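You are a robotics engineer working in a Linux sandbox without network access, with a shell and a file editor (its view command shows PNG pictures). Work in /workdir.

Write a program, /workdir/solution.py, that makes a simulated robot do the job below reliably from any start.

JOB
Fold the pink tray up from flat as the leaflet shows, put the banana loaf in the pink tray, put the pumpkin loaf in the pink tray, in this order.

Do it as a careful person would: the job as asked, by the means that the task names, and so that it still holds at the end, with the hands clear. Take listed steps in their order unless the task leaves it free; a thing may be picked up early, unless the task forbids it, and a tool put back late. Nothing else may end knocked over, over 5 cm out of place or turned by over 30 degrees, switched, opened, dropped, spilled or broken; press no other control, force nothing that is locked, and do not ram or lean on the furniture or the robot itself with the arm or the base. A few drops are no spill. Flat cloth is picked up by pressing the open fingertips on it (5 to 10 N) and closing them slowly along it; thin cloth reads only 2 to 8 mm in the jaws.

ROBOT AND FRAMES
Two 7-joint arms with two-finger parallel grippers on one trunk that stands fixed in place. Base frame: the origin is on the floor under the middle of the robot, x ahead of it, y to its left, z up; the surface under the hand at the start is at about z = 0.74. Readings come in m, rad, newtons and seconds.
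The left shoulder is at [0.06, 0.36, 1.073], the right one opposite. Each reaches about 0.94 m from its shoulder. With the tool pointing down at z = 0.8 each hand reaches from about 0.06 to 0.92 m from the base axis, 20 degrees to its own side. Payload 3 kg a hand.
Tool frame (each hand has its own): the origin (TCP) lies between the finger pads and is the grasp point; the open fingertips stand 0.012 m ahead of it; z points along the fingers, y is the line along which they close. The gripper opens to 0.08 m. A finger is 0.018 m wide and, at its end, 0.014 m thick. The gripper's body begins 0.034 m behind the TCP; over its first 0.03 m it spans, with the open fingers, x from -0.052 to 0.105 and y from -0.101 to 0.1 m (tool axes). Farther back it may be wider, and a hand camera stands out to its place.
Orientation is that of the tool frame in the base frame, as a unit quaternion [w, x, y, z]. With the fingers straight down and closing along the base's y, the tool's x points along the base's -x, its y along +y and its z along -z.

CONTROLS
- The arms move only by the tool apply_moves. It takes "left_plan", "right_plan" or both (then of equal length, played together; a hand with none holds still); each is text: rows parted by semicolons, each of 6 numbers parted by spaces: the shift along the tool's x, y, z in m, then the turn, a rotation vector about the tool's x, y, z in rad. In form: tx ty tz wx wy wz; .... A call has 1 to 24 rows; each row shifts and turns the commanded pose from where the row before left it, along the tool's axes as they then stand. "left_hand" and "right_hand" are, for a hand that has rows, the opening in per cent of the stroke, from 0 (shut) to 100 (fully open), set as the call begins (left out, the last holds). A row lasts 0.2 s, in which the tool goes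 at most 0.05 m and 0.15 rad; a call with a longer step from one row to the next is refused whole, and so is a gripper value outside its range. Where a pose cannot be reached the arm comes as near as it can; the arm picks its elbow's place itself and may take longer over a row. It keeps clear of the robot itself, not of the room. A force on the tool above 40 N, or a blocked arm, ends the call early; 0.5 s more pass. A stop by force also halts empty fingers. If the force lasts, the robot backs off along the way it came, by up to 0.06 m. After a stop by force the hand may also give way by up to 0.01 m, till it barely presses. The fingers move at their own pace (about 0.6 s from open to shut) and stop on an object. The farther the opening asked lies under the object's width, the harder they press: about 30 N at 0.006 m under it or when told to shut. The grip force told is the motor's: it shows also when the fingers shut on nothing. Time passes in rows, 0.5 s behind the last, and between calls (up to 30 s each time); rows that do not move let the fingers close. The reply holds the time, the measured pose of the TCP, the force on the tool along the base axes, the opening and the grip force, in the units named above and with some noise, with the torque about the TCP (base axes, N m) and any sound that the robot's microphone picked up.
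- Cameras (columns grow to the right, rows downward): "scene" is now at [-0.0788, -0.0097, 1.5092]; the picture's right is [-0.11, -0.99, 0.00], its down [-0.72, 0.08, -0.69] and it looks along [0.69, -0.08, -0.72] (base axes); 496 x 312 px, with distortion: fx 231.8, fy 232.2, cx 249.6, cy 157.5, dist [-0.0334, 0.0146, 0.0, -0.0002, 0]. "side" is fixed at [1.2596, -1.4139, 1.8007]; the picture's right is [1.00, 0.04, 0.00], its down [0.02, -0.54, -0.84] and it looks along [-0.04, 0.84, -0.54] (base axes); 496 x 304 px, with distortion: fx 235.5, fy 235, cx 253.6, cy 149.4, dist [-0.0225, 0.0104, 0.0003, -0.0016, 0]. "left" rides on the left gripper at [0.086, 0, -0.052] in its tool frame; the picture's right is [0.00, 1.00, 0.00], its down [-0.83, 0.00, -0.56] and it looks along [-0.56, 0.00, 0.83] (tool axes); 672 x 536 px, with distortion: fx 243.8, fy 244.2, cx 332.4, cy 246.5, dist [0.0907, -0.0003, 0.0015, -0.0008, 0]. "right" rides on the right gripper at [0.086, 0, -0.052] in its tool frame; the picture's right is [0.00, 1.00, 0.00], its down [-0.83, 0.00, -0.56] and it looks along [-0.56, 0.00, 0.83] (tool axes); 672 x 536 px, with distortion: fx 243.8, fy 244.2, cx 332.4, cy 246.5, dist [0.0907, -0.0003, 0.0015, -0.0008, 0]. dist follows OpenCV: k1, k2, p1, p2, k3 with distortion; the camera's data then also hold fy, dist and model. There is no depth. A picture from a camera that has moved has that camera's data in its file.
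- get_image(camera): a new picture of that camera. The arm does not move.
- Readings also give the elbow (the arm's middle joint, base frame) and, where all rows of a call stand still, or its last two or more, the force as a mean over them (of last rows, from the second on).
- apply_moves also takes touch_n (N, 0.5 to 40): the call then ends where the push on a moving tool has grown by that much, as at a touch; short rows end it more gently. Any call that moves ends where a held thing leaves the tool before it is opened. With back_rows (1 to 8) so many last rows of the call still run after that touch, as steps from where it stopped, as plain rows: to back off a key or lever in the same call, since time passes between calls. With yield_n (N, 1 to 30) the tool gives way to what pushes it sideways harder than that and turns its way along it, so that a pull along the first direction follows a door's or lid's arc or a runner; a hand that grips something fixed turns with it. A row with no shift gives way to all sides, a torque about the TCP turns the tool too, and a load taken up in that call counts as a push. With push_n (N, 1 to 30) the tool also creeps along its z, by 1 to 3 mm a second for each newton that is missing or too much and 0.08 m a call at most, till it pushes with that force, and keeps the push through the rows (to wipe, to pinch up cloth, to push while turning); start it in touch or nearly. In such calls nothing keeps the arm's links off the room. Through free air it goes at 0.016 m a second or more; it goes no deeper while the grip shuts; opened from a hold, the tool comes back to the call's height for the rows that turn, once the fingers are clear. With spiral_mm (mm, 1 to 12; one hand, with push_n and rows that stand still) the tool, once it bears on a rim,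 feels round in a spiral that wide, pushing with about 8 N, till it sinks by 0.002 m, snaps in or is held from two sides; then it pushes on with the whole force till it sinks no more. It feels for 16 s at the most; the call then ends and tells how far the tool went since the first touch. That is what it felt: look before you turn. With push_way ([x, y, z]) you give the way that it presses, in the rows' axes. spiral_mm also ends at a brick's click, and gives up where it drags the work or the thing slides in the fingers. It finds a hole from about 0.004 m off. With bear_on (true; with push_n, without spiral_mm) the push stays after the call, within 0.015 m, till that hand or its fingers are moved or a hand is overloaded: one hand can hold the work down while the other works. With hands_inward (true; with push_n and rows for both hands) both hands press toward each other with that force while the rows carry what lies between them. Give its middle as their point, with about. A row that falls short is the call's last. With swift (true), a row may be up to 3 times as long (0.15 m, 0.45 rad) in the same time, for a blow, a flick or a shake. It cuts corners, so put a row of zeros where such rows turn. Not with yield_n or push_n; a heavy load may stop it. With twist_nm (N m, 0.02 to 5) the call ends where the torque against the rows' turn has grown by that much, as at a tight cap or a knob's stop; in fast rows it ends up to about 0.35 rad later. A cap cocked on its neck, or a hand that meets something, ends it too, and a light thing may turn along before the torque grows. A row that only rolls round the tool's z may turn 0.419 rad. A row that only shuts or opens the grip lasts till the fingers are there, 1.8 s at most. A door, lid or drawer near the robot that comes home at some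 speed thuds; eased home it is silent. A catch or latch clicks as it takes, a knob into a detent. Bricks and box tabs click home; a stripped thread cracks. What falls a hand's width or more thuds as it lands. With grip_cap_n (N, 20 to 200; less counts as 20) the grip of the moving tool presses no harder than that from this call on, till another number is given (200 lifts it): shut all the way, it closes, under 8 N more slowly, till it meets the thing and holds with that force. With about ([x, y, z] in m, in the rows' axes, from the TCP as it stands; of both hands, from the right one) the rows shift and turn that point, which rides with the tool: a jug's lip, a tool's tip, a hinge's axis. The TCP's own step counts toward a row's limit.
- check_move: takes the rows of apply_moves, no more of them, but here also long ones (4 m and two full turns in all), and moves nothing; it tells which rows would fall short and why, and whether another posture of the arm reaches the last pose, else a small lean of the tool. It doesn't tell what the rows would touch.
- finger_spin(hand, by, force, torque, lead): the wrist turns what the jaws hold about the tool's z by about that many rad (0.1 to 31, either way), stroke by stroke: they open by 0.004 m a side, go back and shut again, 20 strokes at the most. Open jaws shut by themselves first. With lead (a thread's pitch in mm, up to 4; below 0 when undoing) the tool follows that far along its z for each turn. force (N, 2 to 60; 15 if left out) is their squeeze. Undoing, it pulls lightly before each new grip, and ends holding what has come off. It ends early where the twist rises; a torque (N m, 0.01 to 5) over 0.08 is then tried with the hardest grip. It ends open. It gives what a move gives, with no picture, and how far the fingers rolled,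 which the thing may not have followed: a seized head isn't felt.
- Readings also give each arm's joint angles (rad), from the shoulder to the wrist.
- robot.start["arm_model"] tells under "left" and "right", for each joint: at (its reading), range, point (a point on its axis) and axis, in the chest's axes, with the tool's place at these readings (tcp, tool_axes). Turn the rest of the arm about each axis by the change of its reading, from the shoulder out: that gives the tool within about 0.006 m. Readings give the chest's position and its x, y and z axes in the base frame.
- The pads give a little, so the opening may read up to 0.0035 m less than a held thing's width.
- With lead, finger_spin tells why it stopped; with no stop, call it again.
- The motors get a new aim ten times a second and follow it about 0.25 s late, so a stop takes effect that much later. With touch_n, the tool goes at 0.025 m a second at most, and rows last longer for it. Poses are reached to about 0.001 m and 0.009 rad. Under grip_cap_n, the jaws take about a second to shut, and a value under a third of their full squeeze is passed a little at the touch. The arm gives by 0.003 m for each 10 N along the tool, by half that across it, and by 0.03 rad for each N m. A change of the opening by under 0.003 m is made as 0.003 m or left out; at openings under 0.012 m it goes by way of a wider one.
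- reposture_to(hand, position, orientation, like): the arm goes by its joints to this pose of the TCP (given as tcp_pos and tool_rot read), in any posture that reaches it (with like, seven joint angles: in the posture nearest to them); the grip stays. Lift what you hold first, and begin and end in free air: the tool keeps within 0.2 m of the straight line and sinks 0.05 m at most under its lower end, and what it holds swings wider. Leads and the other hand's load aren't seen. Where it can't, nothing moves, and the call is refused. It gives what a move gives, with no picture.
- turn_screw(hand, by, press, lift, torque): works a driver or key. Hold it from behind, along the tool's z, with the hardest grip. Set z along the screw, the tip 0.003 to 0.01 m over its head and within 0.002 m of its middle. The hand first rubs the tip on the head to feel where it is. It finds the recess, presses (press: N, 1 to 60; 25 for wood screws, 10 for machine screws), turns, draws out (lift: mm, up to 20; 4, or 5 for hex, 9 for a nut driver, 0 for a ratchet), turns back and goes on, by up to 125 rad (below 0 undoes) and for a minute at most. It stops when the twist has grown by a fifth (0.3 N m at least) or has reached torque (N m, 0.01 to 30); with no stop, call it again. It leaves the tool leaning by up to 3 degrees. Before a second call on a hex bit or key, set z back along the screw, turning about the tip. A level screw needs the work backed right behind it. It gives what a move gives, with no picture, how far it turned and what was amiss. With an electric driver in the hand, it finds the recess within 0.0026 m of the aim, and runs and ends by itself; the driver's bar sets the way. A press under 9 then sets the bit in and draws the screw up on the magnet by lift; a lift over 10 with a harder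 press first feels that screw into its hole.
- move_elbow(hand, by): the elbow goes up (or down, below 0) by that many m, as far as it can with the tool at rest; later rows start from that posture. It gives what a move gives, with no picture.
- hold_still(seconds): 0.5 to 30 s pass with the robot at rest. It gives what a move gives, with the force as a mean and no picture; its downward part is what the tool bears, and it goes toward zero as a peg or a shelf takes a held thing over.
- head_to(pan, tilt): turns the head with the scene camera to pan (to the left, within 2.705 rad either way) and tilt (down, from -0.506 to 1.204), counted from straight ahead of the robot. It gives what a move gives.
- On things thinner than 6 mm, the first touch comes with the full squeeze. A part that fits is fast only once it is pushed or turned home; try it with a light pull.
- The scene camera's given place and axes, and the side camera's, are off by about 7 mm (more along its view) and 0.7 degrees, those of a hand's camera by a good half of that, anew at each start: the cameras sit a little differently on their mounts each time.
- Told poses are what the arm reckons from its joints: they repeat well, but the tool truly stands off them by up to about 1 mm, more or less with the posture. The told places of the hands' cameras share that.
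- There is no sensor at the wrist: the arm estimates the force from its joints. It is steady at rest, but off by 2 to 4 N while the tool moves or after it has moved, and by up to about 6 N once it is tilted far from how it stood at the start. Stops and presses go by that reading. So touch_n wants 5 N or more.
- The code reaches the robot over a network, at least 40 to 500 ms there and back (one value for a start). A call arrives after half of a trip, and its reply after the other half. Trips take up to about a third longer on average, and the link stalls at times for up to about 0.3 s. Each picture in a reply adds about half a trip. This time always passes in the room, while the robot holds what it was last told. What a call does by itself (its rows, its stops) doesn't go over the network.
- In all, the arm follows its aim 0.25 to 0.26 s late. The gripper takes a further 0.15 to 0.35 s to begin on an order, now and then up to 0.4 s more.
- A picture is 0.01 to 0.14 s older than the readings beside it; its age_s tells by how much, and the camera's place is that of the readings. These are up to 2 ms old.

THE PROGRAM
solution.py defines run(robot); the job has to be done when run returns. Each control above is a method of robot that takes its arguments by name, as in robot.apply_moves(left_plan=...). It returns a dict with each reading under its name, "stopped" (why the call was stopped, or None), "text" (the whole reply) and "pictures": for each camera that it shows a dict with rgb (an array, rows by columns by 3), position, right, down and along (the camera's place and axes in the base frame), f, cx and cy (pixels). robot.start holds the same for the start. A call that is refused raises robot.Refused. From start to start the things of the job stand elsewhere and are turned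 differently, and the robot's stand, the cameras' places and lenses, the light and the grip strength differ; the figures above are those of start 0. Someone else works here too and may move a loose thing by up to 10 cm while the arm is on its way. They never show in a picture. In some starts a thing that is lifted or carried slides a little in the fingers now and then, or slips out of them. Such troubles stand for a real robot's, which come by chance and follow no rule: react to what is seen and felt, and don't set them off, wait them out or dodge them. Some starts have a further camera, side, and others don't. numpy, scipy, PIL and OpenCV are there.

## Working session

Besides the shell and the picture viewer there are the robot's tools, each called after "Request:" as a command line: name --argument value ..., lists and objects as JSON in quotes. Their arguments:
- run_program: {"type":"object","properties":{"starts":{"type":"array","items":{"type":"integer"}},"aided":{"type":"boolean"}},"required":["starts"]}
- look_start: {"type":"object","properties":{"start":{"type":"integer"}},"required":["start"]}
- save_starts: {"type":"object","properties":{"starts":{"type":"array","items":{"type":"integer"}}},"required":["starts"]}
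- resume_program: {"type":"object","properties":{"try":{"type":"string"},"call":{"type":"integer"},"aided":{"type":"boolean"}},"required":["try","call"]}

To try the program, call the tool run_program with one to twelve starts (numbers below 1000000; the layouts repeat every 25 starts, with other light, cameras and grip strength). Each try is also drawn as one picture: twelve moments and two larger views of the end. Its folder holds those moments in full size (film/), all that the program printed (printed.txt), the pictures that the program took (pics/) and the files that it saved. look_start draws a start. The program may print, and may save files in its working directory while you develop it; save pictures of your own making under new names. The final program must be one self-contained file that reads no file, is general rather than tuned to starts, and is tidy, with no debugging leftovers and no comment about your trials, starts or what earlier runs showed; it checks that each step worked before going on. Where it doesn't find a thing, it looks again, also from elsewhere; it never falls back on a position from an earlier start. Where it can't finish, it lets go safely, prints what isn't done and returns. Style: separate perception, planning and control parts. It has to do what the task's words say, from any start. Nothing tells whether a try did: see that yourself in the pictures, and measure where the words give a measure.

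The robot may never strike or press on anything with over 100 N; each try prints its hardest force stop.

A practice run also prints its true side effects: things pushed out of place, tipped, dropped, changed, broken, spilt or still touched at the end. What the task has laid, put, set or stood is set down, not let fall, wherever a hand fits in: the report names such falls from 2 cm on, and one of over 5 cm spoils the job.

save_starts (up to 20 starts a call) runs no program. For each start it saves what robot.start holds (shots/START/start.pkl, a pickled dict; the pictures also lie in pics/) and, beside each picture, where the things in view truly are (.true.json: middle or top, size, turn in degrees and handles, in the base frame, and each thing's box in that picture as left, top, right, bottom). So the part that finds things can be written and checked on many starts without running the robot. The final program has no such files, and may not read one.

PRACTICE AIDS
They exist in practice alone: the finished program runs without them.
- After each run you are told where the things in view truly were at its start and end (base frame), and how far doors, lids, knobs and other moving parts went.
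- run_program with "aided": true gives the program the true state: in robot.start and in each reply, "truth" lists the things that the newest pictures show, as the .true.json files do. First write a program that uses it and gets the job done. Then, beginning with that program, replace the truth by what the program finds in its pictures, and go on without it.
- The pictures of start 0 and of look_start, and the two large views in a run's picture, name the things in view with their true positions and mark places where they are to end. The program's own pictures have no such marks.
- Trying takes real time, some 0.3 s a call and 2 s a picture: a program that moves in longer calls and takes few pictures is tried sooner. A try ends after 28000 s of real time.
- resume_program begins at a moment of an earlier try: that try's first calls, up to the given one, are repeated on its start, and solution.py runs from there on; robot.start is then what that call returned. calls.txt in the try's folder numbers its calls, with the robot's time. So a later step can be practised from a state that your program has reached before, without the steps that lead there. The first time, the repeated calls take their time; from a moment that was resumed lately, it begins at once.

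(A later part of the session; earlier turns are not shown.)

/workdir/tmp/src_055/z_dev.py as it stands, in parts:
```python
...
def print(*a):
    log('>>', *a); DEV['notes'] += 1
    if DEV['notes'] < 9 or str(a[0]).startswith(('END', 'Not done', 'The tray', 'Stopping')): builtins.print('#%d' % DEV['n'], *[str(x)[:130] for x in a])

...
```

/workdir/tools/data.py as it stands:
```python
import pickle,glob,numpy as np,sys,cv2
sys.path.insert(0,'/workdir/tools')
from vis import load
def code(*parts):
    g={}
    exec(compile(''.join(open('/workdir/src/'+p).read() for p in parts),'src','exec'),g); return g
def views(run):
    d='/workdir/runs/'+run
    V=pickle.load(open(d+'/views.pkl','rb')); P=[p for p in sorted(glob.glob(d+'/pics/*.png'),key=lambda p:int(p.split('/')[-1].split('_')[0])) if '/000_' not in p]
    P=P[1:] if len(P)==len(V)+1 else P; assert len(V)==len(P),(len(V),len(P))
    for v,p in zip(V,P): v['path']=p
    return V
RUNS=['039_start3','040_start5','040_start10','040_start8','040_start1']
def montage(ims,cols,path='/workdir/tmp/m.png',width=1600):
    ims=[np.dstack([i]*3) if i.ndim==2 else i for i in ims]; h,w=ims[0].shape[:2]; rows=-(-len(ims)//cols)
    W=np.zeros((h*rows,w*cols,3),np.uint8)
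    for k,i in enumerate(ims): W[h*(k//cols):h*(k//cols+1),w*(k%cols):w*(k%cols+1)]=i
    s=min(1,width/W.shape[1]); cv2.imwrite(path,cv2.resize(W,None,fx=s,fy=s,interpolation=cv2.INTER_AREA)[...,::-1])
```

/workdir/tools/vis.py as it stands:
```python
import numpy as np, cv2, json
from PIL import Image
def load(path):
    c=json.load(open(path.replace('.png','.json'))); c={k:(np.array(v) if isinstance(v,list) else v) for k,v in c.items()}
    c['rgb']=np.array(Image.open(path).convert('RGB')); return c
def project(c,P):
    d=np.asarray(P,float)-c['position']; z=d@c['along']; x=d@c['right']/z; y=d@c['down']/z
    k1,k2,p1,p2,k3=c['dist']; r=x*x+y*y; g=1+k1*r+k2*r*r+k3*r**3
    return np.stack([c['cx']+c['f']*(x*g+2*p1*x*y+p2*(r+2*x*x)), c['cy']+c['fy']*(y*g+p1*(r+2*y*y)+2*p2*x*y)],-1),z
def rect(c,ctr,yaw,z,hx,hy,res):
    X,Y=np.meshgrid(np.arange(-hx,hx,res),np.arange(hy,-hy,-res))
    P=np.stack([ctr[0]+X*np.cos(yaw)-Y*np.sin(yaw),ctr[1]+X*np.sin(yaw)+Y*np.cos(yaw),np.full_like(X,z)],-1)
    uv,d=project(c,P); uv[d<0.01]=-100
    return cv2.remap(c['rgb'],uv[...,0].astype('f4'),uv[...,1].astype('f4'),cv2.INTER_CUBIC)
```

View /workdir/tmp/m.png

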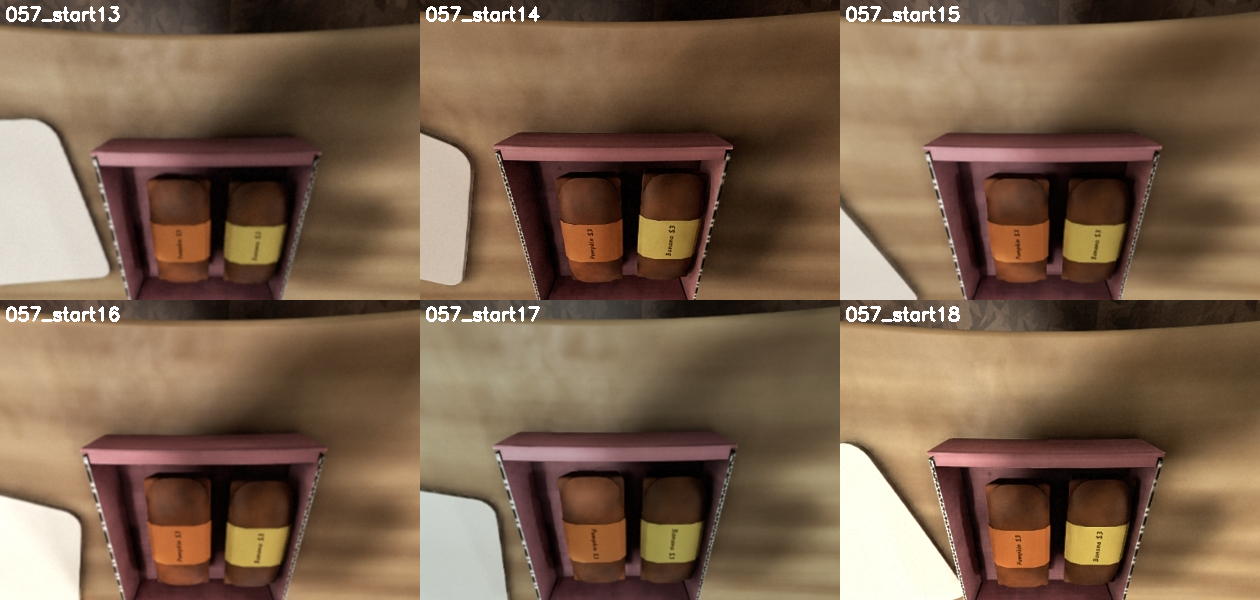

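Request:
run_program --starts '[19,20,21,22,23,24]'

```text
start 19: the program ran to its end; ended at 797 s after 652 calls; force stops 0; side effects: none; picture: runs/058_start19/film.png
truly, at the start (base frame, m): pink tray middle [0.719, 0.006, 0.741], turned 77.0 degrees; banana loaf middle [0.673, -0.3, 0.771], turned -106.0 degrees; pink tray inside top [0.715, 0.007, 0.743], turned 77.0 degrees; pumpkin loaf middle [0.761, -0.325, 0.771], turned -106.0 degrees; pink tray right back ear middle [0.642, 0.142, 0.741], turned to 0.0 degrees (shut 90.0, open 0.0); pink tray back wall middle [0.616, 0.029, 0.741], turned to -0.0 degrees (shut 90.0, open 0.0); pink tray right outer wall middle [0.743, 0.114, 0.741], turned to 0.0 degrees (shut 90.0, open 0.0); pink tray right wall top middle [0.749, 0.143, 0.741], turned to 0.0 degrees (shut 90.0, open 0.0); pink tray left back ear middle [0.592, -0.084, 0.741], turned to 0.0 degrees (shut 90.0, open 0.0); pink tray right inner wall middle [0.755, 0.172, 0.741], turned to 0.0 degrees (shut 90.0, open 0.0); loaf board middle [0.717, -0.313, 0.744], turned -106.0 degrees; pink tray left inner wall middle [0.682, -0.159, 0.741], turned to 0.0 degrees (shut 90.0, open 0.0); pink tray left outer wall middle [0.695, -0.101, 0.741], turned to 0.0 degrees (shut 90.0, open 0.0); pink tray left wall top middle [0.688, -0.13, 0.741], turned to 0.0 degrees (shut 90.0, open 0.0); pink tray right front ear middle [0.846, 0.096, 0.741], turned to 0.0 degrees (shut 90.0, open 0.0)
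truly, at the end (base frame, m): pink tray middle [0.668, -0.005, 0.741], turned 180.0 degrees; banana loaf middle [0.669, 0.041, 0.766], turned 179.0 degrees; pink tray inside top [0.668, -0.009, 0.743], turned 180.0 degrees; pumpkin loaf middle [0.666, -0.029, 0.766], turned 179.0 degrees; pink tray right back ear middle [0.588, -0.049, 0.767], turned to 89.6 degrees (shut 90.0, open 0.0); loaf board middle [0.717, -0.313, 0.744], turned -106.0 degrees; pink tray back wall middle [0.668, -0.085, 0.768], turned to 89.4 degrees (shut 90.0, open 0.0); pink tray right wall top middle [0.588, -0.005, 0.795], turned to 89.1 degrees (shut 90.0, open 0.0); pink tray right outer wall middle [0.585, -0.005, 0.768], turned to 89.5 degrees (shut 90.0, open 0.0); pink tray right inner wall middle [0.592, -0.005, 0.769], turned to 90.1 degrees (shut 90.0, open 0.0); pink tray right front ear middle [0.588, 0.039, 0.767], turned to 89.6 degrees (shut 90.0, open 0.0); pink tray left back ear middle [0.748, -0.049, 0.767], turned to 89.6 degrees (shut 90.0, open 0.0); pink tray left wall top middle [0.749, -0.006, 0.795], turned to 89.5 degrees (shut 90.0, open 0.0); pink tray left inner wall middle [0.745, -0.006, 0.768], turned to 89.7 degrees (shut 90.0, open 0.0)
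truly, parts that move: pink tray right back ear turns from 90 (shut) to 0 (open) degrees: 0 at the start, -8.9 to 160.3 on the way, 89.6 at the end; pink tray back wall turns from 90 (shut) to 0 (open) degrees: -0 at the start, -0 to 140.7 on the way, 89.4 at the end; pink tray right outer wall turns from 90 (shut) to 0 (open) degrees: 0 at the start, -0.4 to 90.5 on the way, 89.5 at the end; pink tray right wall top turns from 90 (shut) to 0 (open) degrees: 0 at the start, -0.1 to 99.6 on the way, 89.1 at the end; pink tray left back ear turns from 90 (shut) to 0 (open) degrees: 0 at the start, -8.9 to 161.5 on the way, 89.6 at the end; pink tray right inner wall turns from 90 (shut) to 0 (open) degrees: 0 at the start, 0 to 109 on the way, 90.1 at the end; pink tray left inner wall turns from 90 (shut) to 0 (open) degrees: 0 at the start, 0 to 108.8 on the way, 89.7 at the end; pink tray left outer wall turns from 90 (shut) to 0 (open) degrees: 0 at the start, -2 to 90.5 on the way, 89.5 at the end
setting the banana loaf down: stopped in row 5 (right hand): the held thing left the tool; the commanded pose is now the measured one
setting the banana loaf down: the loaf is not in the fingers
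The tray is folded and both loaves lie in it.

start 20: the program ran to its end; ended at 941 s after 609 calls; force stops 0; side effects: none; picture: runs/058_start20/film.png
truly, at the start (base frame, m): pink tray middle [0.736, 0.256, 0.741], turned -85.0 degrees; banana loaf middle [0.724, -0.139, 0.771], turned -157.0 degrees; pink tray inside top [0.74, 0.257, 0.743], turned -85.0 degrees; pumpkin loaf middle [0.76, -0.223, 0.771], turned -157.0 degrees; pink tray left front ear middle [0.622, 0.363, 0.741], turned to 0.0 degrees (shut 90.0, open 0.0); pink tray front wall middle [0.63, 0.247, 0.741], turned to 0.0 degrees (shut 90.0, open 0.0); pink tray right front ear middle [0.641, 0.132, 0.741], turned to 0.0 degrees (shut 90.0, open 0.0); pink tray left outer wall middle [0.726, 0.366, 0.741], turned to 0.0 degrees (shut 90.0, open 0.0); pink tray left wall top middle [0.724, 0.396, 0.741], turned to 0.0 degrees (shut 90.0, open 0.0); loaf board middle [0.742, -0.181, 0.744], turned -157.0 degrees; pink tray left inner wall middle [0.722, 0.425, 0.741], turned to 0.0 degrees (shut 90.0, open 0.0); pink tray right outer wall middle [0.745, 0.147, 0.741], turned to 0.0 degrees (shut 90.0, open 0.0); pink tray right wall top middle [0.747, 0.117, 0.741], turned to 0.0 degrees (shut 90.0, open 0.0); pink tray right inner wall middle [0.75, 0.088, 0.741], turned to 0.0 degrees (shut 90.0, open 0.0)
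truly, at the end (base frame, m): pink tray middle [0.67, 0.02, 0.741], turned 180.0 degrees; banana loaf middle [0.669, 0.067, 0.766], turned 179.0 degrees; pink tray inside top [0.67, 0.016, 0.743], turned 180.0 degrees; pumpkin loaf middle [0.669, -0.004, 0.766], turned 180.0 degrees; pink tray back wall middle [0.67, -0.06, 0.768], turned to 89.4 degrees (shut 90.0, open 0.0); pink tray right wall top middle [0.59, 0.02, 0.795], turned to 89.1 degrees (shut 90.0, open 0.0); loaf board middle [0.742, -0.181, 0.744], turned -157.0 degrees; pink tray right outer wall middle [0.587, 0.02, 0.768], turned to 89.5 degrees (shut 90.0, open 0.0); pink tray right inner wall middle [0.594, 0.02, 0.769], turned to 90.2 degrees (shut 90.0, open 0.0); pink tray left back ear middle [0.75, -0.024, 0.767], turned to 89.6 degrees (shut 90.0, open 0.0)
truly, parts that move: pink tray left front ear turns from 90 (shut) to 0 (open) degrees: 0 at the start, -7.7 to 160.6 on the way, 89.6 at the end; pink tray front wall turns from 90 (shut) to 0 (open) degrees: 0 at the start, 0 to 140.2 on the way, 89.6 at the end; pink tray right front ear turns from 90 (shut) to 0 (open) degrees: 0 at the start, -7.7 to 162.7 on the way, 89.6 at the end; pink tray left outer wall turns from 90 (shut) to 0 (open) degrees: 0 at the start, -0.5 to 90.5 on the way, 89.5 at the end; pink tray left wall top turns from 90 (shut) to 0 (open) degrees: 0 at the start, -0.1 to 99.1 on the way, 88.2 at the end; pink tray left inner wall turns from 90 (shut) to 0 (open) degrees: 0 at the start, 0 to 108.8 on the way, 91 at the end; pink tray right outer wall turns from 90 (shut) to 0 (open) degrees: 0 at the start, -0.3 to 90.5 on the way, 89.5 at the end; pink tray right wall top turns from 90 (shut) to 0 (open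) degrees: 0 at the start, -0.1 to 99.7 on the way, 89.1 at the end
The tray is folded and both loaves lie in it.

start 21: the program ran to its end; ended at 786 s after 611 calls; force stops 0; side effects: none; picture: runs/058_start21/film.png
truly, at the start (base frame, m): pink tray middle [0.733, 0.077, 0.741], turned -89.0 degrees; banana loaf middle [0.7, -0.409, 0.771], turned 20.0 degrees; pink tray inside top [0.737, 0.077, 0.743], turned -89.0 degrees; pumpkin loaf middle [0.668, -0.323, 0.771], turned 20.0 degrees; loaf board middle [0.684, -0.366, 0.744], turned 20.0 degrees; pink tray front wall middle [0.627, 0.076, 0.741], turned to 0.0 degrees (shut 90.0, open 0.0); pink tray left front ear middle [0.627, 0.191, 0.741], turned to 0.0 degrees (shut 90.0, open 0.0); pink tray left outer wall middle [0.731, 0.187, 0.741], turned to 0.0 degrees (shut 90.0, open 0.0); pink tray right front ear middle [0.63, -0.04, 0.741], turned to 0.0 degrees (shut 90.0, open 0.0); pink tray left wall top middle [0.731, 0.217, 0.741], turned to 0.0 degrees (shut 90.0, open 0.0); pink tray left inner wall middle [0.731, 0.246, 0.741], turned to 0.0 degrees (shut 90.0, open 0.0); pink tray right outer wall middle [0.734, -0.033, 0.741], turned to 0.0 degrees (shut 90.0, open 0.0); pink tray right inner wall middle [0.735, -0.092, 0.741], turned to 0.0 degrees (shut 90.0, open 0.0); pink tray right wall top middle [0.735, -0.063, 0.741], turned to 0.0 degrees (shut 90.0, open 0.0); pink tray back wall middle [0.839, 0.079, 0.741], turned to -0.0 degrees (shut 90.0, open 0.0); pink tray left back ear middle [0.836, 0.194, 0.741], turned to 0.0 degrees (shut 90.0, open 0.0)
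truly, at the end (base frame, m): pink tray middle [0.621, 0.001, 0.741], turned -180.0 degrees; banana loaf middle [0.619, 0.048, 0.766], turned 1.0 degrees; pink tray inside top [0.621, -0.003, 0.743], turned -180.0 degrees; pumpkin loaf middle [0.619, -0.022, 0.766], turned 1.0 degrees; pink tray right back ear middle [0.541, -0.044, 0.767], turned to 89.6 degrees (shut 90.0, open 0.0); pink tray back wall middle [0.622, -0.079, 0.768], turned to 89.4 degrees (shut 90.0, open 0.0); loaf board middle [0.684, -0.366, 0.744], turned 20.0 degrees; pink tray right wall top middle [0.541, 0.0, 0.795], turned to 89.3 degrees (shut 90.0, open 0.0); pink tray right outer wall middle [0.538, 0.0, 0.768], turned to 89.5 degrees (shut 90.0, open 0.0); pink tray right inner wall middle [0.545, 0.0, 0.768], turned to 89.9 degrees (shut 90.0, open 0.0); pink tray right front ear middle [0.541, 0.044, 0.767], turned to 89.6 degrees (shut 90.0, open 0.0); pink tray left back ear middle [0.702, -0.043, 0.767], turned to 89.6 degrees (shut 90.0, open 0.0); pink tray left wall top middle [0.701, 0.001, 0.795], turned to 89.2 degrees (shut 90.0, open 0.0); pink tray left inner wall middle [0.698, 0.001, 0.769], turned to 90.0 degrees (shut 90.0, open 0.0); pink tray left outer wall middle [0.705, 0.001, 0.768], turned to 89.5 degrees (shut 90.0, open 0.0); pink tray front wall middle [0.621, 0.08, 0.768], turned to 89.4 degrees (shut 90.0, open 0.0)
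truly, parts that move: pink tray front wall turns from 90 (shut) to 0 (open) degrees: 0 at the start, 0 to 140.4 on the way, 89.4 at the end; pink tray left front ear turns from 90 (shut) to 0 (open) degrees: 0 at the start, -8.2 to 162.3 on the way, 89.6 at the end; pink tray left outer wall turns from 90 (shut) to 0 (open) degrees: 0 at the start, -2 to 90.5 on the way, 89.5 at the end; pink tray right front ear turns from 90 (shut) to 0 (open) degrees: 0 at the start, -8.2 to 160.2 on the way, 89.6 at the end; pink tray left wall top turns from 90 (shut) to 0 (open) degrees: 0 at the start, -0.2 to 99.3 on the way, 89.2 at the end; pink tray left inner wall turns from 90 (shut) to 0 (open) degrees: 0 at the start, 0 to 109.7 on the way, 90 at the end; pink tray right outer wall turns from 90 (shut) to 0 (open) degrees: 0 at the start, -1.9 to 90.5 on the way, 89.5 at the end; pink tray right inner wall turns from 90 (shut) to 0 (open) degrees: 0 at the start, 0 to 108.5 on the way, 89.9 at the end
crease wall 0.0: a pose is out of reach
The tray is folded and both loaves lie in it.

start 22: the program ran to its end; ended at 741 s after 604 calls; force stops 0; side effects: none; picture: runs/058_start22/film.png
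truly, at the start (base frame, m): pink tray middle [0.716, 0.238, 0.741], turned -107.0 degrees; banana loaf middle [0.71, -0.129, 0.771], turned 86.0 degrees; pink tray inside top [0.72, 0.237, 0.743], turned -107.0 degrees; pumpkin loaf middle [0.618, -0.123, 0.771], turned 86.0 degrees; loaf board middle [0.664, -0.126, 0.744], turned 86.0 degrees; pink tray front wall middle [0.615, 0.268, 0.741], turned to 0.0 degrees (shut 90.0, open 0.0); pink tray right front ear middle [0.583, 0.157, 0.741], turned to 0.0 degrees (shut 90.0, open 0.0); pink tray left front ear middle [0.65, 0.379, 0.741], turned to 0.0 degrees (shut 90.0, open 0.0); pink tray right inner wall middle [0.668, 0.076, 0.741], turned to 0.0 degrees (shut 90.0, open 0.0); pink tray right wall top middle [0.676, 0.104, 0.741], turned to 0.0 degrees (shut 90.0, open 0.0); pink tray right outer wall middle [0.685, 0.133, 0.741], turned to 0.0 degrees (shut 90.0, open 0.0); pink tray left outer wall middle [0.748, 0.343, 0.741], turned to 0.0 degrees (shut 90.0, open 0.0); pink tray right back ear middle [0.783, 0.097, 0.741], turned to 0.0 degrees (shut 90.0, open 0.0); pink tray left wall top middle [0.756, 0.372, 0.741], turned to 0.0 degrees (shut 90.0, open 0.0); pink tray left inner wall middle [0.765, 0.4, 0.741], turned to 0.0 degrees (shut 90.0, open 0.0)
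truly, at the end (base frame, m): pink tray middle [0.651, 0.081, 0.741], turned 0.0 degrees; banana loaf middle [0.648, 0.13, 0.766], turned 0.0 degrees; pink tray inside top [0.651, 0.085, 0.743], turned 0.0 degrees; pumpkin loaf middle [0.648, 0.06, 0.766], turned 0.0 degrees; loaf board middle [0.664, -0.126, 0.744], turned 86.0 degrees; pink tray left front ear middle [0.571, 0.038, 0.767], turned to 89.6 degrees (shut 90.0, open 0.0); pink tray front wall middle [0.651, 0.002, 0.768], turned to 89.4 degrees (shut 90.0, open 0.0); pink tray left wall top middle [0.571, 0.081, 0.795], turned to 88.3 degrees (shut 90.0, open 0.0); pink tray left outer wall middle [0.568, 0.081, 0.768], turned to 89.5 degrees (shut 90.0, open 0.0); pink tray left inner wall middle [0.575, 0.081, 0.769], turned to 91.0 degrees (shut 90.0, open 0.0)
truly, parts that move: pink tray front wall turns from 90 (shut) to 0 (open) degrees: 0 at the start, 0 to 141 on the way, 89.4 at the end; pink tray right front ear turns from 90 (shut) to 0 (open) degrees: 0 at the start, -9.6 to 162 on the way, 89.6 at the end; pink tray left front ear turns from 90 (shut) to 0 (open) degrees: 0 at the start, -9.6 to 160.1 on the way, 89.6 at the end; pink tray right inner wall turns from 90 (shut) to 0 (open) degrees: 0 at the start, 0 to 109.8 on the way, 91.1 at the end; pink tray right wall top turns from 90 (shut) to 0 (open) degrees: 0 at the start, -0.2 to 99.3 on the way, 88.1 at the end; pink tray right outer wall turns from 90 (shut) to 0 (open) degrees: 0 at the start, -0.2 to 90.5 on the way, 89.5 at the end; pink tray left outer wall turns from 90 (shut) to 0 (open) degrees: 0 at the start, -0.7 to 90.5 on the way, 89.5 at the end; pink tray right back ear turns from 90 (shut) to 0 (open) degrees: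 0 at the start, -8.8 to 160.4 on the way, 89.6 at the end
The tray is folded and both loaves lie in it.

start 23: the program ran to its end; ended at 973 s after 618 calls; force stops 0; side effects: none; picture: runs/058_start23/film.png
truly, at the start (base frame, m): pink tray middle [0.741, 0.027, 0.741], turned -101.0 degrees; banana loaf middle [0.743, -0.291, 0.771], turned -88.0 degrees; pink tray inside top [0.745, 0.026, 0.743], turned -101.0 degrees; pumpkin loaf middle [0.835, -0.288, 0.771], turned -88.0 degrees; pink tray left front ear middle [0.659, 0.16, 0.741], turned to 0.0 degrees (shut 90.0, open 0.0); pink tray front wall middle [0.637, 0.046, 0.741], turned to 0.0 degrees (shut 90.0, open 0.0); pink tray left outer wall middle [0.761, 0.135, 0.741], turned to 0.0 degrees (shut 90.0, open 0.0); pink tray left wall top middle [0.766, 0.164, 0.741], turned to 0.0 degrees (shut 90.0, open 0.0); pink tray left inner wall middle [0.772, 0.193, 0.741], turned to 0.0 degrees (shut 90.0, open 0.0); pink tray right front ear middle [0.617, -0.067, 0.741], turned to 0.0 degrees (shut 90.0, open 0.0); loaf board middle [0.789, -0.289, 0.744], turned -88.0 degrees; pink tray right inner wall middle [0.709, -0.139, 0.741], turned to 0.0 degrees (shut 90.0, open 0.0); pink tray right outer wall middle [0.72, -0.081, 0.741], turned to 0.0 degrees (shut 90.0, open 0.0); pink tray right wall top middle [0.715, -0.11, 0.741], turned to 0.0 degrees (shut 90.0, open 0.0); pink tray left back ear middle [0.864, 0.121, 0.741], turned to 0.0 degrees (shut 90.0, open 0.0); pink tray back wall middle [0.844, 0.008, 0.741], turned to 0.0 degrees (shut 90.0, open 0.0)
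truly, at the end (base frame, m): pink tray middle [0.67, 0.001, 0.741], turned 0.0 degrees; banana loaf middle [0.668, 0.048, 0.766], turned 180.0 degrees; pink tray inside top [0.67, 0.005, 0.743], turned 0.0 degrees; pumpkin loaf middle [0.667, -0.021, 0.766], turned -180.0 degrees; pink tray left front ear middle [0.59, -0.043, 0.767], turned to 89.6 degrees (shut 90.0, open 0.0); pink tray front wall middle [0.67, -0.078, 0.768], turned to 89.4 degrees (shut 90.0, open 0.0); pink tray left wall top middle [0.589, 0.001, 0.795], turned to 88.6 degrees (shut 90.0, open 0.0); pink tray left outer wall middle [0.586, 0.001, 0.768], turned to 89.5 degrees (shut 90.0, open 0.0); pink tray left inner wall middle [0.593, 0.001, 0.769], turned to 90.6 degrees (shut 90.0, open 0.0); loaf board middle [0.789, -0.289, 0.744], turned -88.0 degrees; pink tray left back ear middle [0.589, 0.044, 0.767], turned to 89.6 degrees (shut 90.0, open 0.0); pink tray right front ear middle [0.75, -0.042, 0.767], turned to 89.6 degrees (shut 90.0, open 0.0); pink tray right wall top middle [0.75, 0.001, 0.795], turned to 88.8 degrees (shut 90.0, open 0.0)
truly, parts that move: pink tray left front ear turns from 90 (shut) to 0 (open) degrees: 0 at the start, -9.2 to 159.3 on the way, 89.6 at the end; pink tray front wall turns from 90 (shut) to 0 (open) degrees: 0 at the start, 0 to 140.8 on the way, 89.4 at the end; pink tray left outer wall turns from 90 (shut) to 0 (open) degrees: 0 at the start, -1 to 90.5 on the way, 89.5 at the end; pink tray left wall top turns from 90 (shut) to 0 (open) degrees: 0 at the start, -0.1 to 99.8 on the way, 88.6 at the end; pink tray left inner wall turns from 90 (shut) to 0 (open) degrees: 0 at the start, 0 to 106.3 on the way, 90.6 at the end; pink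 tray right front ear turns from 90 (shut) to 0 (open) degrees: 0 at the start, -9.2 to 164.5 on the way, 89.6 at the end; pink tray right inner wall turns from 90 (shut) to 0 (open) degrees: 0 at the start, 0 to 108.7 on the way, 90.5 at the end; pink tray right outer wall turns from 90 (shut) to 0 (open) degrees: 0 at the start, -1.5 to 90.6 on the way, 89.5 at the end
The tray is folded and both loaves lie in it.

start 24: the program ran to its end; ended at 764 s after 606 calls; force stops 0; side effects: none; picture: runs/058_start24/film.png
truly, at the start (base frame, m): pink tray middle [0.703, 0.312, 0.741], turned 57.0 degrees; banana loaf middle [0.693, -0.2, 0.771], turned 11.0 degrees; pink tray inside top [0.7, 0.314, 0.743], turned 57.0 degrees; pumpkin loaf middle [0.676, -0.11, 0.771], turned 11.0 degrees; pink tray back wall middle [0.614, 0.37, 0.741], turned to -0.0 degrees (shut 90.0, open 0.0); pink tray left back ear middle [0.553, 0.272, 0.741], turned to 0.0 degrees (shut 90.0, open 0.0); pink tray left outer wall middle [0.643, 0.22, 0.741], turned to 0.0 degrees (shut 90.0, open 0.0); pink tray left wall top middle [0.627, 0.195, 0.741], turned to 0.0 degrees (shut 90.0, open 0.0); pink tray right back ear middle [0.679, 0.466, 0.741], turned to 0.0 degrees (shut 90.0, open 0.0); pink tray left inner wall middle [0.611, 0.17, 0.741], turned to 0.0 degrees (shut 90.0, open 0.0); pink tray right outer wall middle [0.763, 0.404, 0.741], turned to 0.0 degrees (shut 90.0, open 0.0); loaf board middle [0.685, -0.155, 0.744], turned 11.0 degrees; pink tray right wall top middle [0.779, 0.429, 0.741], turned to 0.0 degrees (shut 90.0, open 0.0); pink tray front wall middle [0.792, 0.254, 0.741], turned to 0.0 degrees (shut 90.0, open 0.0);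 pink tray left front ear middle [0.727, 0.158, 0.741], turned to 0.0 degrees (shut 90.0, open 0.0); pink tray right inner wall middle [0.795, 0.454, 0.741], turned to 0.0 degrees (shut 90.0, open 0.0)
truly, at the end (base frame, m): pink tray middle [0.651, 0.056, 0.741], turned -180.0 degrees; banana loaf middle [0.648, 0.104, 0.766], turned 0.0 degrees; pink tray inside top [0.651, 0.052, 0.743], turned -180.0 degrees; pumpkin loaf middle [0.648, 0.034, 0.766], turned 0.0 degrees; loaf board middle [0.685, -0.155, 0.744], turned 11.0 degrees; pink tray right back ear middle [0.571, 0.011, 0.767], turned to 89.6 degrees (shut 90.0, open 0.0); pink tray back wall middle [0.651, -0.024, 0.768], turned to 89.4 degrees (shut 90.0, open 0.0); pink tray right wall top middle [0.571, 0.055, 0.795], turned to 89.9 degrees (shut 90.0, open 0.0); pink tray right outer wall middle [0.567, 0.055, 0.768], turned to 89.5 degrees (shut 90.0, open 0.0); pink tray right inner wall middle [0.575, 0.055, 0.768], turned to 89.3 degrees (shut 90.0, open 0.0); pink tray right front ear middle [0.571, 0.099, 0.767], turned to 89.6 degrees (shut 90.0, open 0.0)
truly, parts that move: pink tray back wall turns from 90 (shut) to 0 (open) degrees: -0 at the start, -0 to 140 on the way, 89.4 at the end; pink tray left back ear turns from 90 (shut) to 0 (open) degrees: 0 at the start, -7.3 to 162.6 on the way, 89.6 at the end; pink tray left outer wall turns from 90 (shut) to 0 (open) degrees: 0 at the start, -1.1 to 90.5 on the way, 89.5 at the end; pink tray left wall top turns from 90 (shut) to 0 (open) degrees: 0 at the start, -0.1 to 99.2 on the way, 88.6 at the end; pink tray right back ear turns from 90 (shut) to 0 (open) degrees: 0 at the start, -7.3 to 159 on the way, 89.6 at the end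; pink tray left inner wall turns from 90 (shut) to 0 (open) degrees: 0 at the start, 0 to 108.8 on the way, 90.6 at the end; pink tray right outer wall turns from 90 (shut) to 0 (open) degrees: 0 at the start, -1 to 90.5 on the way, 89.5 at the end; pink tray right wall top turns from 90 (shut) to 0 (open) degrees: 0 at the start, -0.2 to 99.8 on the way, 89.9 at the end
The tray is folded and both loaves lie in it.
```

```bash
cd /workdir; cmp solution.py tmp/final_057.py && echo same; python3 - <<'E'
import sys,glob,cv2,json,numpy as np
sys.path.insert(0,'/workdir/tools')
from data import montage
def pics(r): return sorted(glob.glob('/workdir/runs/%s/pics/*right.png'%r),key=lambda p:int(p.split('/')[-1].split('_')[0]))
def cut(p,t):
    i=cv2.imread(p)[40:340,130:550,::-1].copy(); cv2.putText(i,t,(5,20),0,0.6,(255,255,255),2); return i
ims=[cut(pics('058_start%d'%s)[-1],'end of start %d'%s) for s in range(19,25)]
P=pics('058_start19'); Z=[(p,json.load(open(p[:-4]+'.json'))['position']) for p in P]
print([(p.split('/')[-1][:3],round(z[2],3)) for p,z in Z[5:18]])
low=[k for k,(p,z) in enumerate(Z) if z[2]<0.86]
k=low[1]
ims+=[cut(P[j],'start 19, '+P[j].split('/')[-1][:3]) for j in (k,k+1,k+2)]
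montage(ims,3,width=1260)
E
cat runs/058_start19/printed.txt runs/058_start21/printed.txt
```

```text
same
[('524', 0.972), ('545', 1.012), ('548', 0.972), ('551', 0.936), ('558', 0.873), ('569', 0.851), ('572', 0.851), ('577', 0.901), ('587', 1.013), ('591', 0.972), ('594', 0.937), ('609', 0.844), ('612', 0.845)]
setting the banana loaf down: stopped in row 5 (right hand): the held thing left the tool; the commanded pose is now the measured one
setting the banana loaf down: the loaf is not in the fingers
The tray is folded and both loaves lie in it.
crease wall 0.0: a pose is out of reach
The tray is folded and both loaves lie in it.
```

```bash
cd /workdir && python3 - <<'E'
import sys,glob,cv2
sys.path.insert(0,'/workdir/tools')
from data import montage
def pics(r): return sorted(glob.glob('/workdir/runs/%s/pics/*right.png'%r),key=lambda p:int(p.split('/')[-1].split('_')[0]))
def cut(p,t):
    i=cv2.imread(p)[60:360,130:550,::-1].copy(); cv2.putText(i,t,(5,20),0,0.6,(255,255,255),2); return i
ims=[cut(pics('058_start%d'%s)[-1],'end of start %d'%s) for s in range(19,25)]
ims+=[cut('/workdir/runs/058_start19/pics/%d_right.png'%n,'start 19, call %d'%n) for n in (572,577,594)]
montage(ims,3,width=1260)
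E
```

```text
(no output)
```

View /workdir/tmp/m.png

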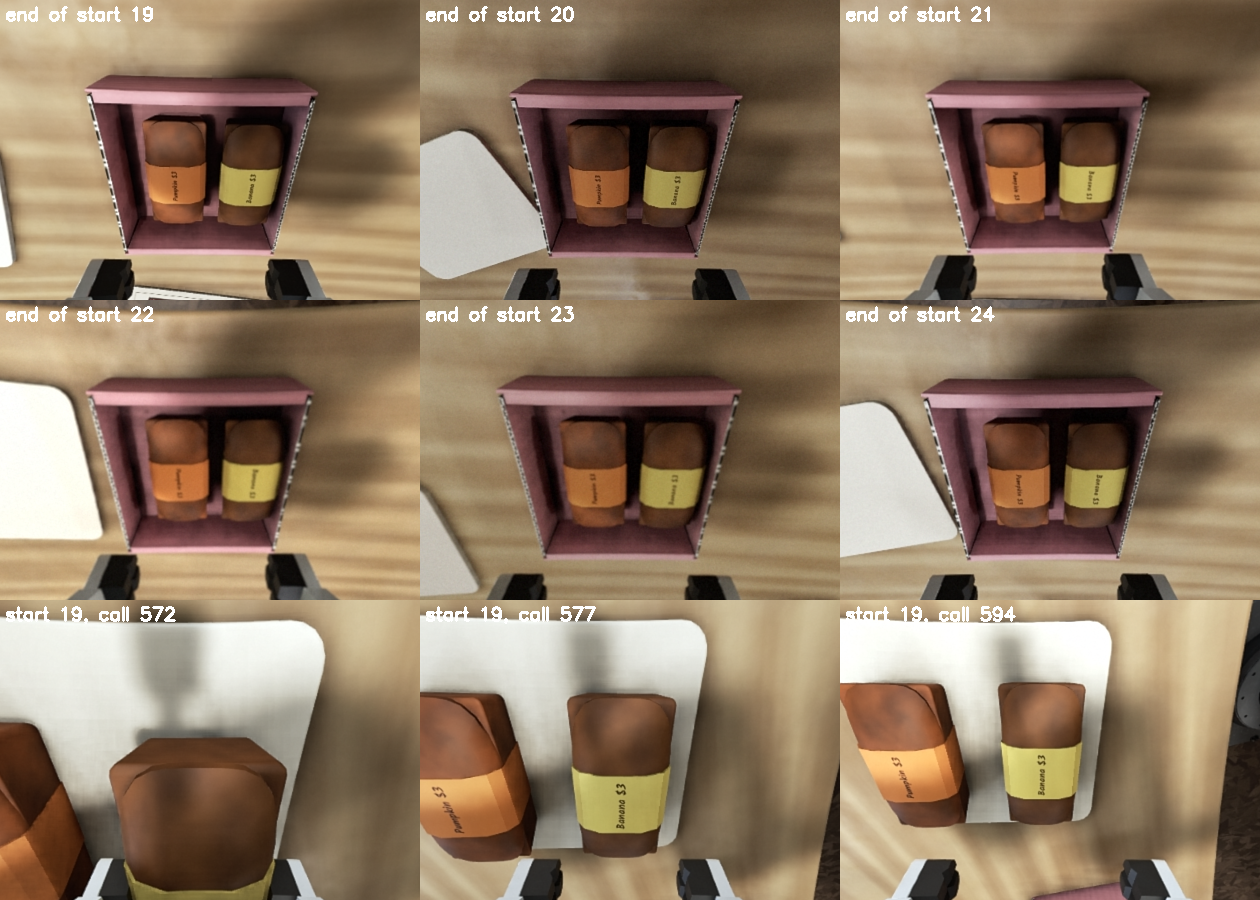

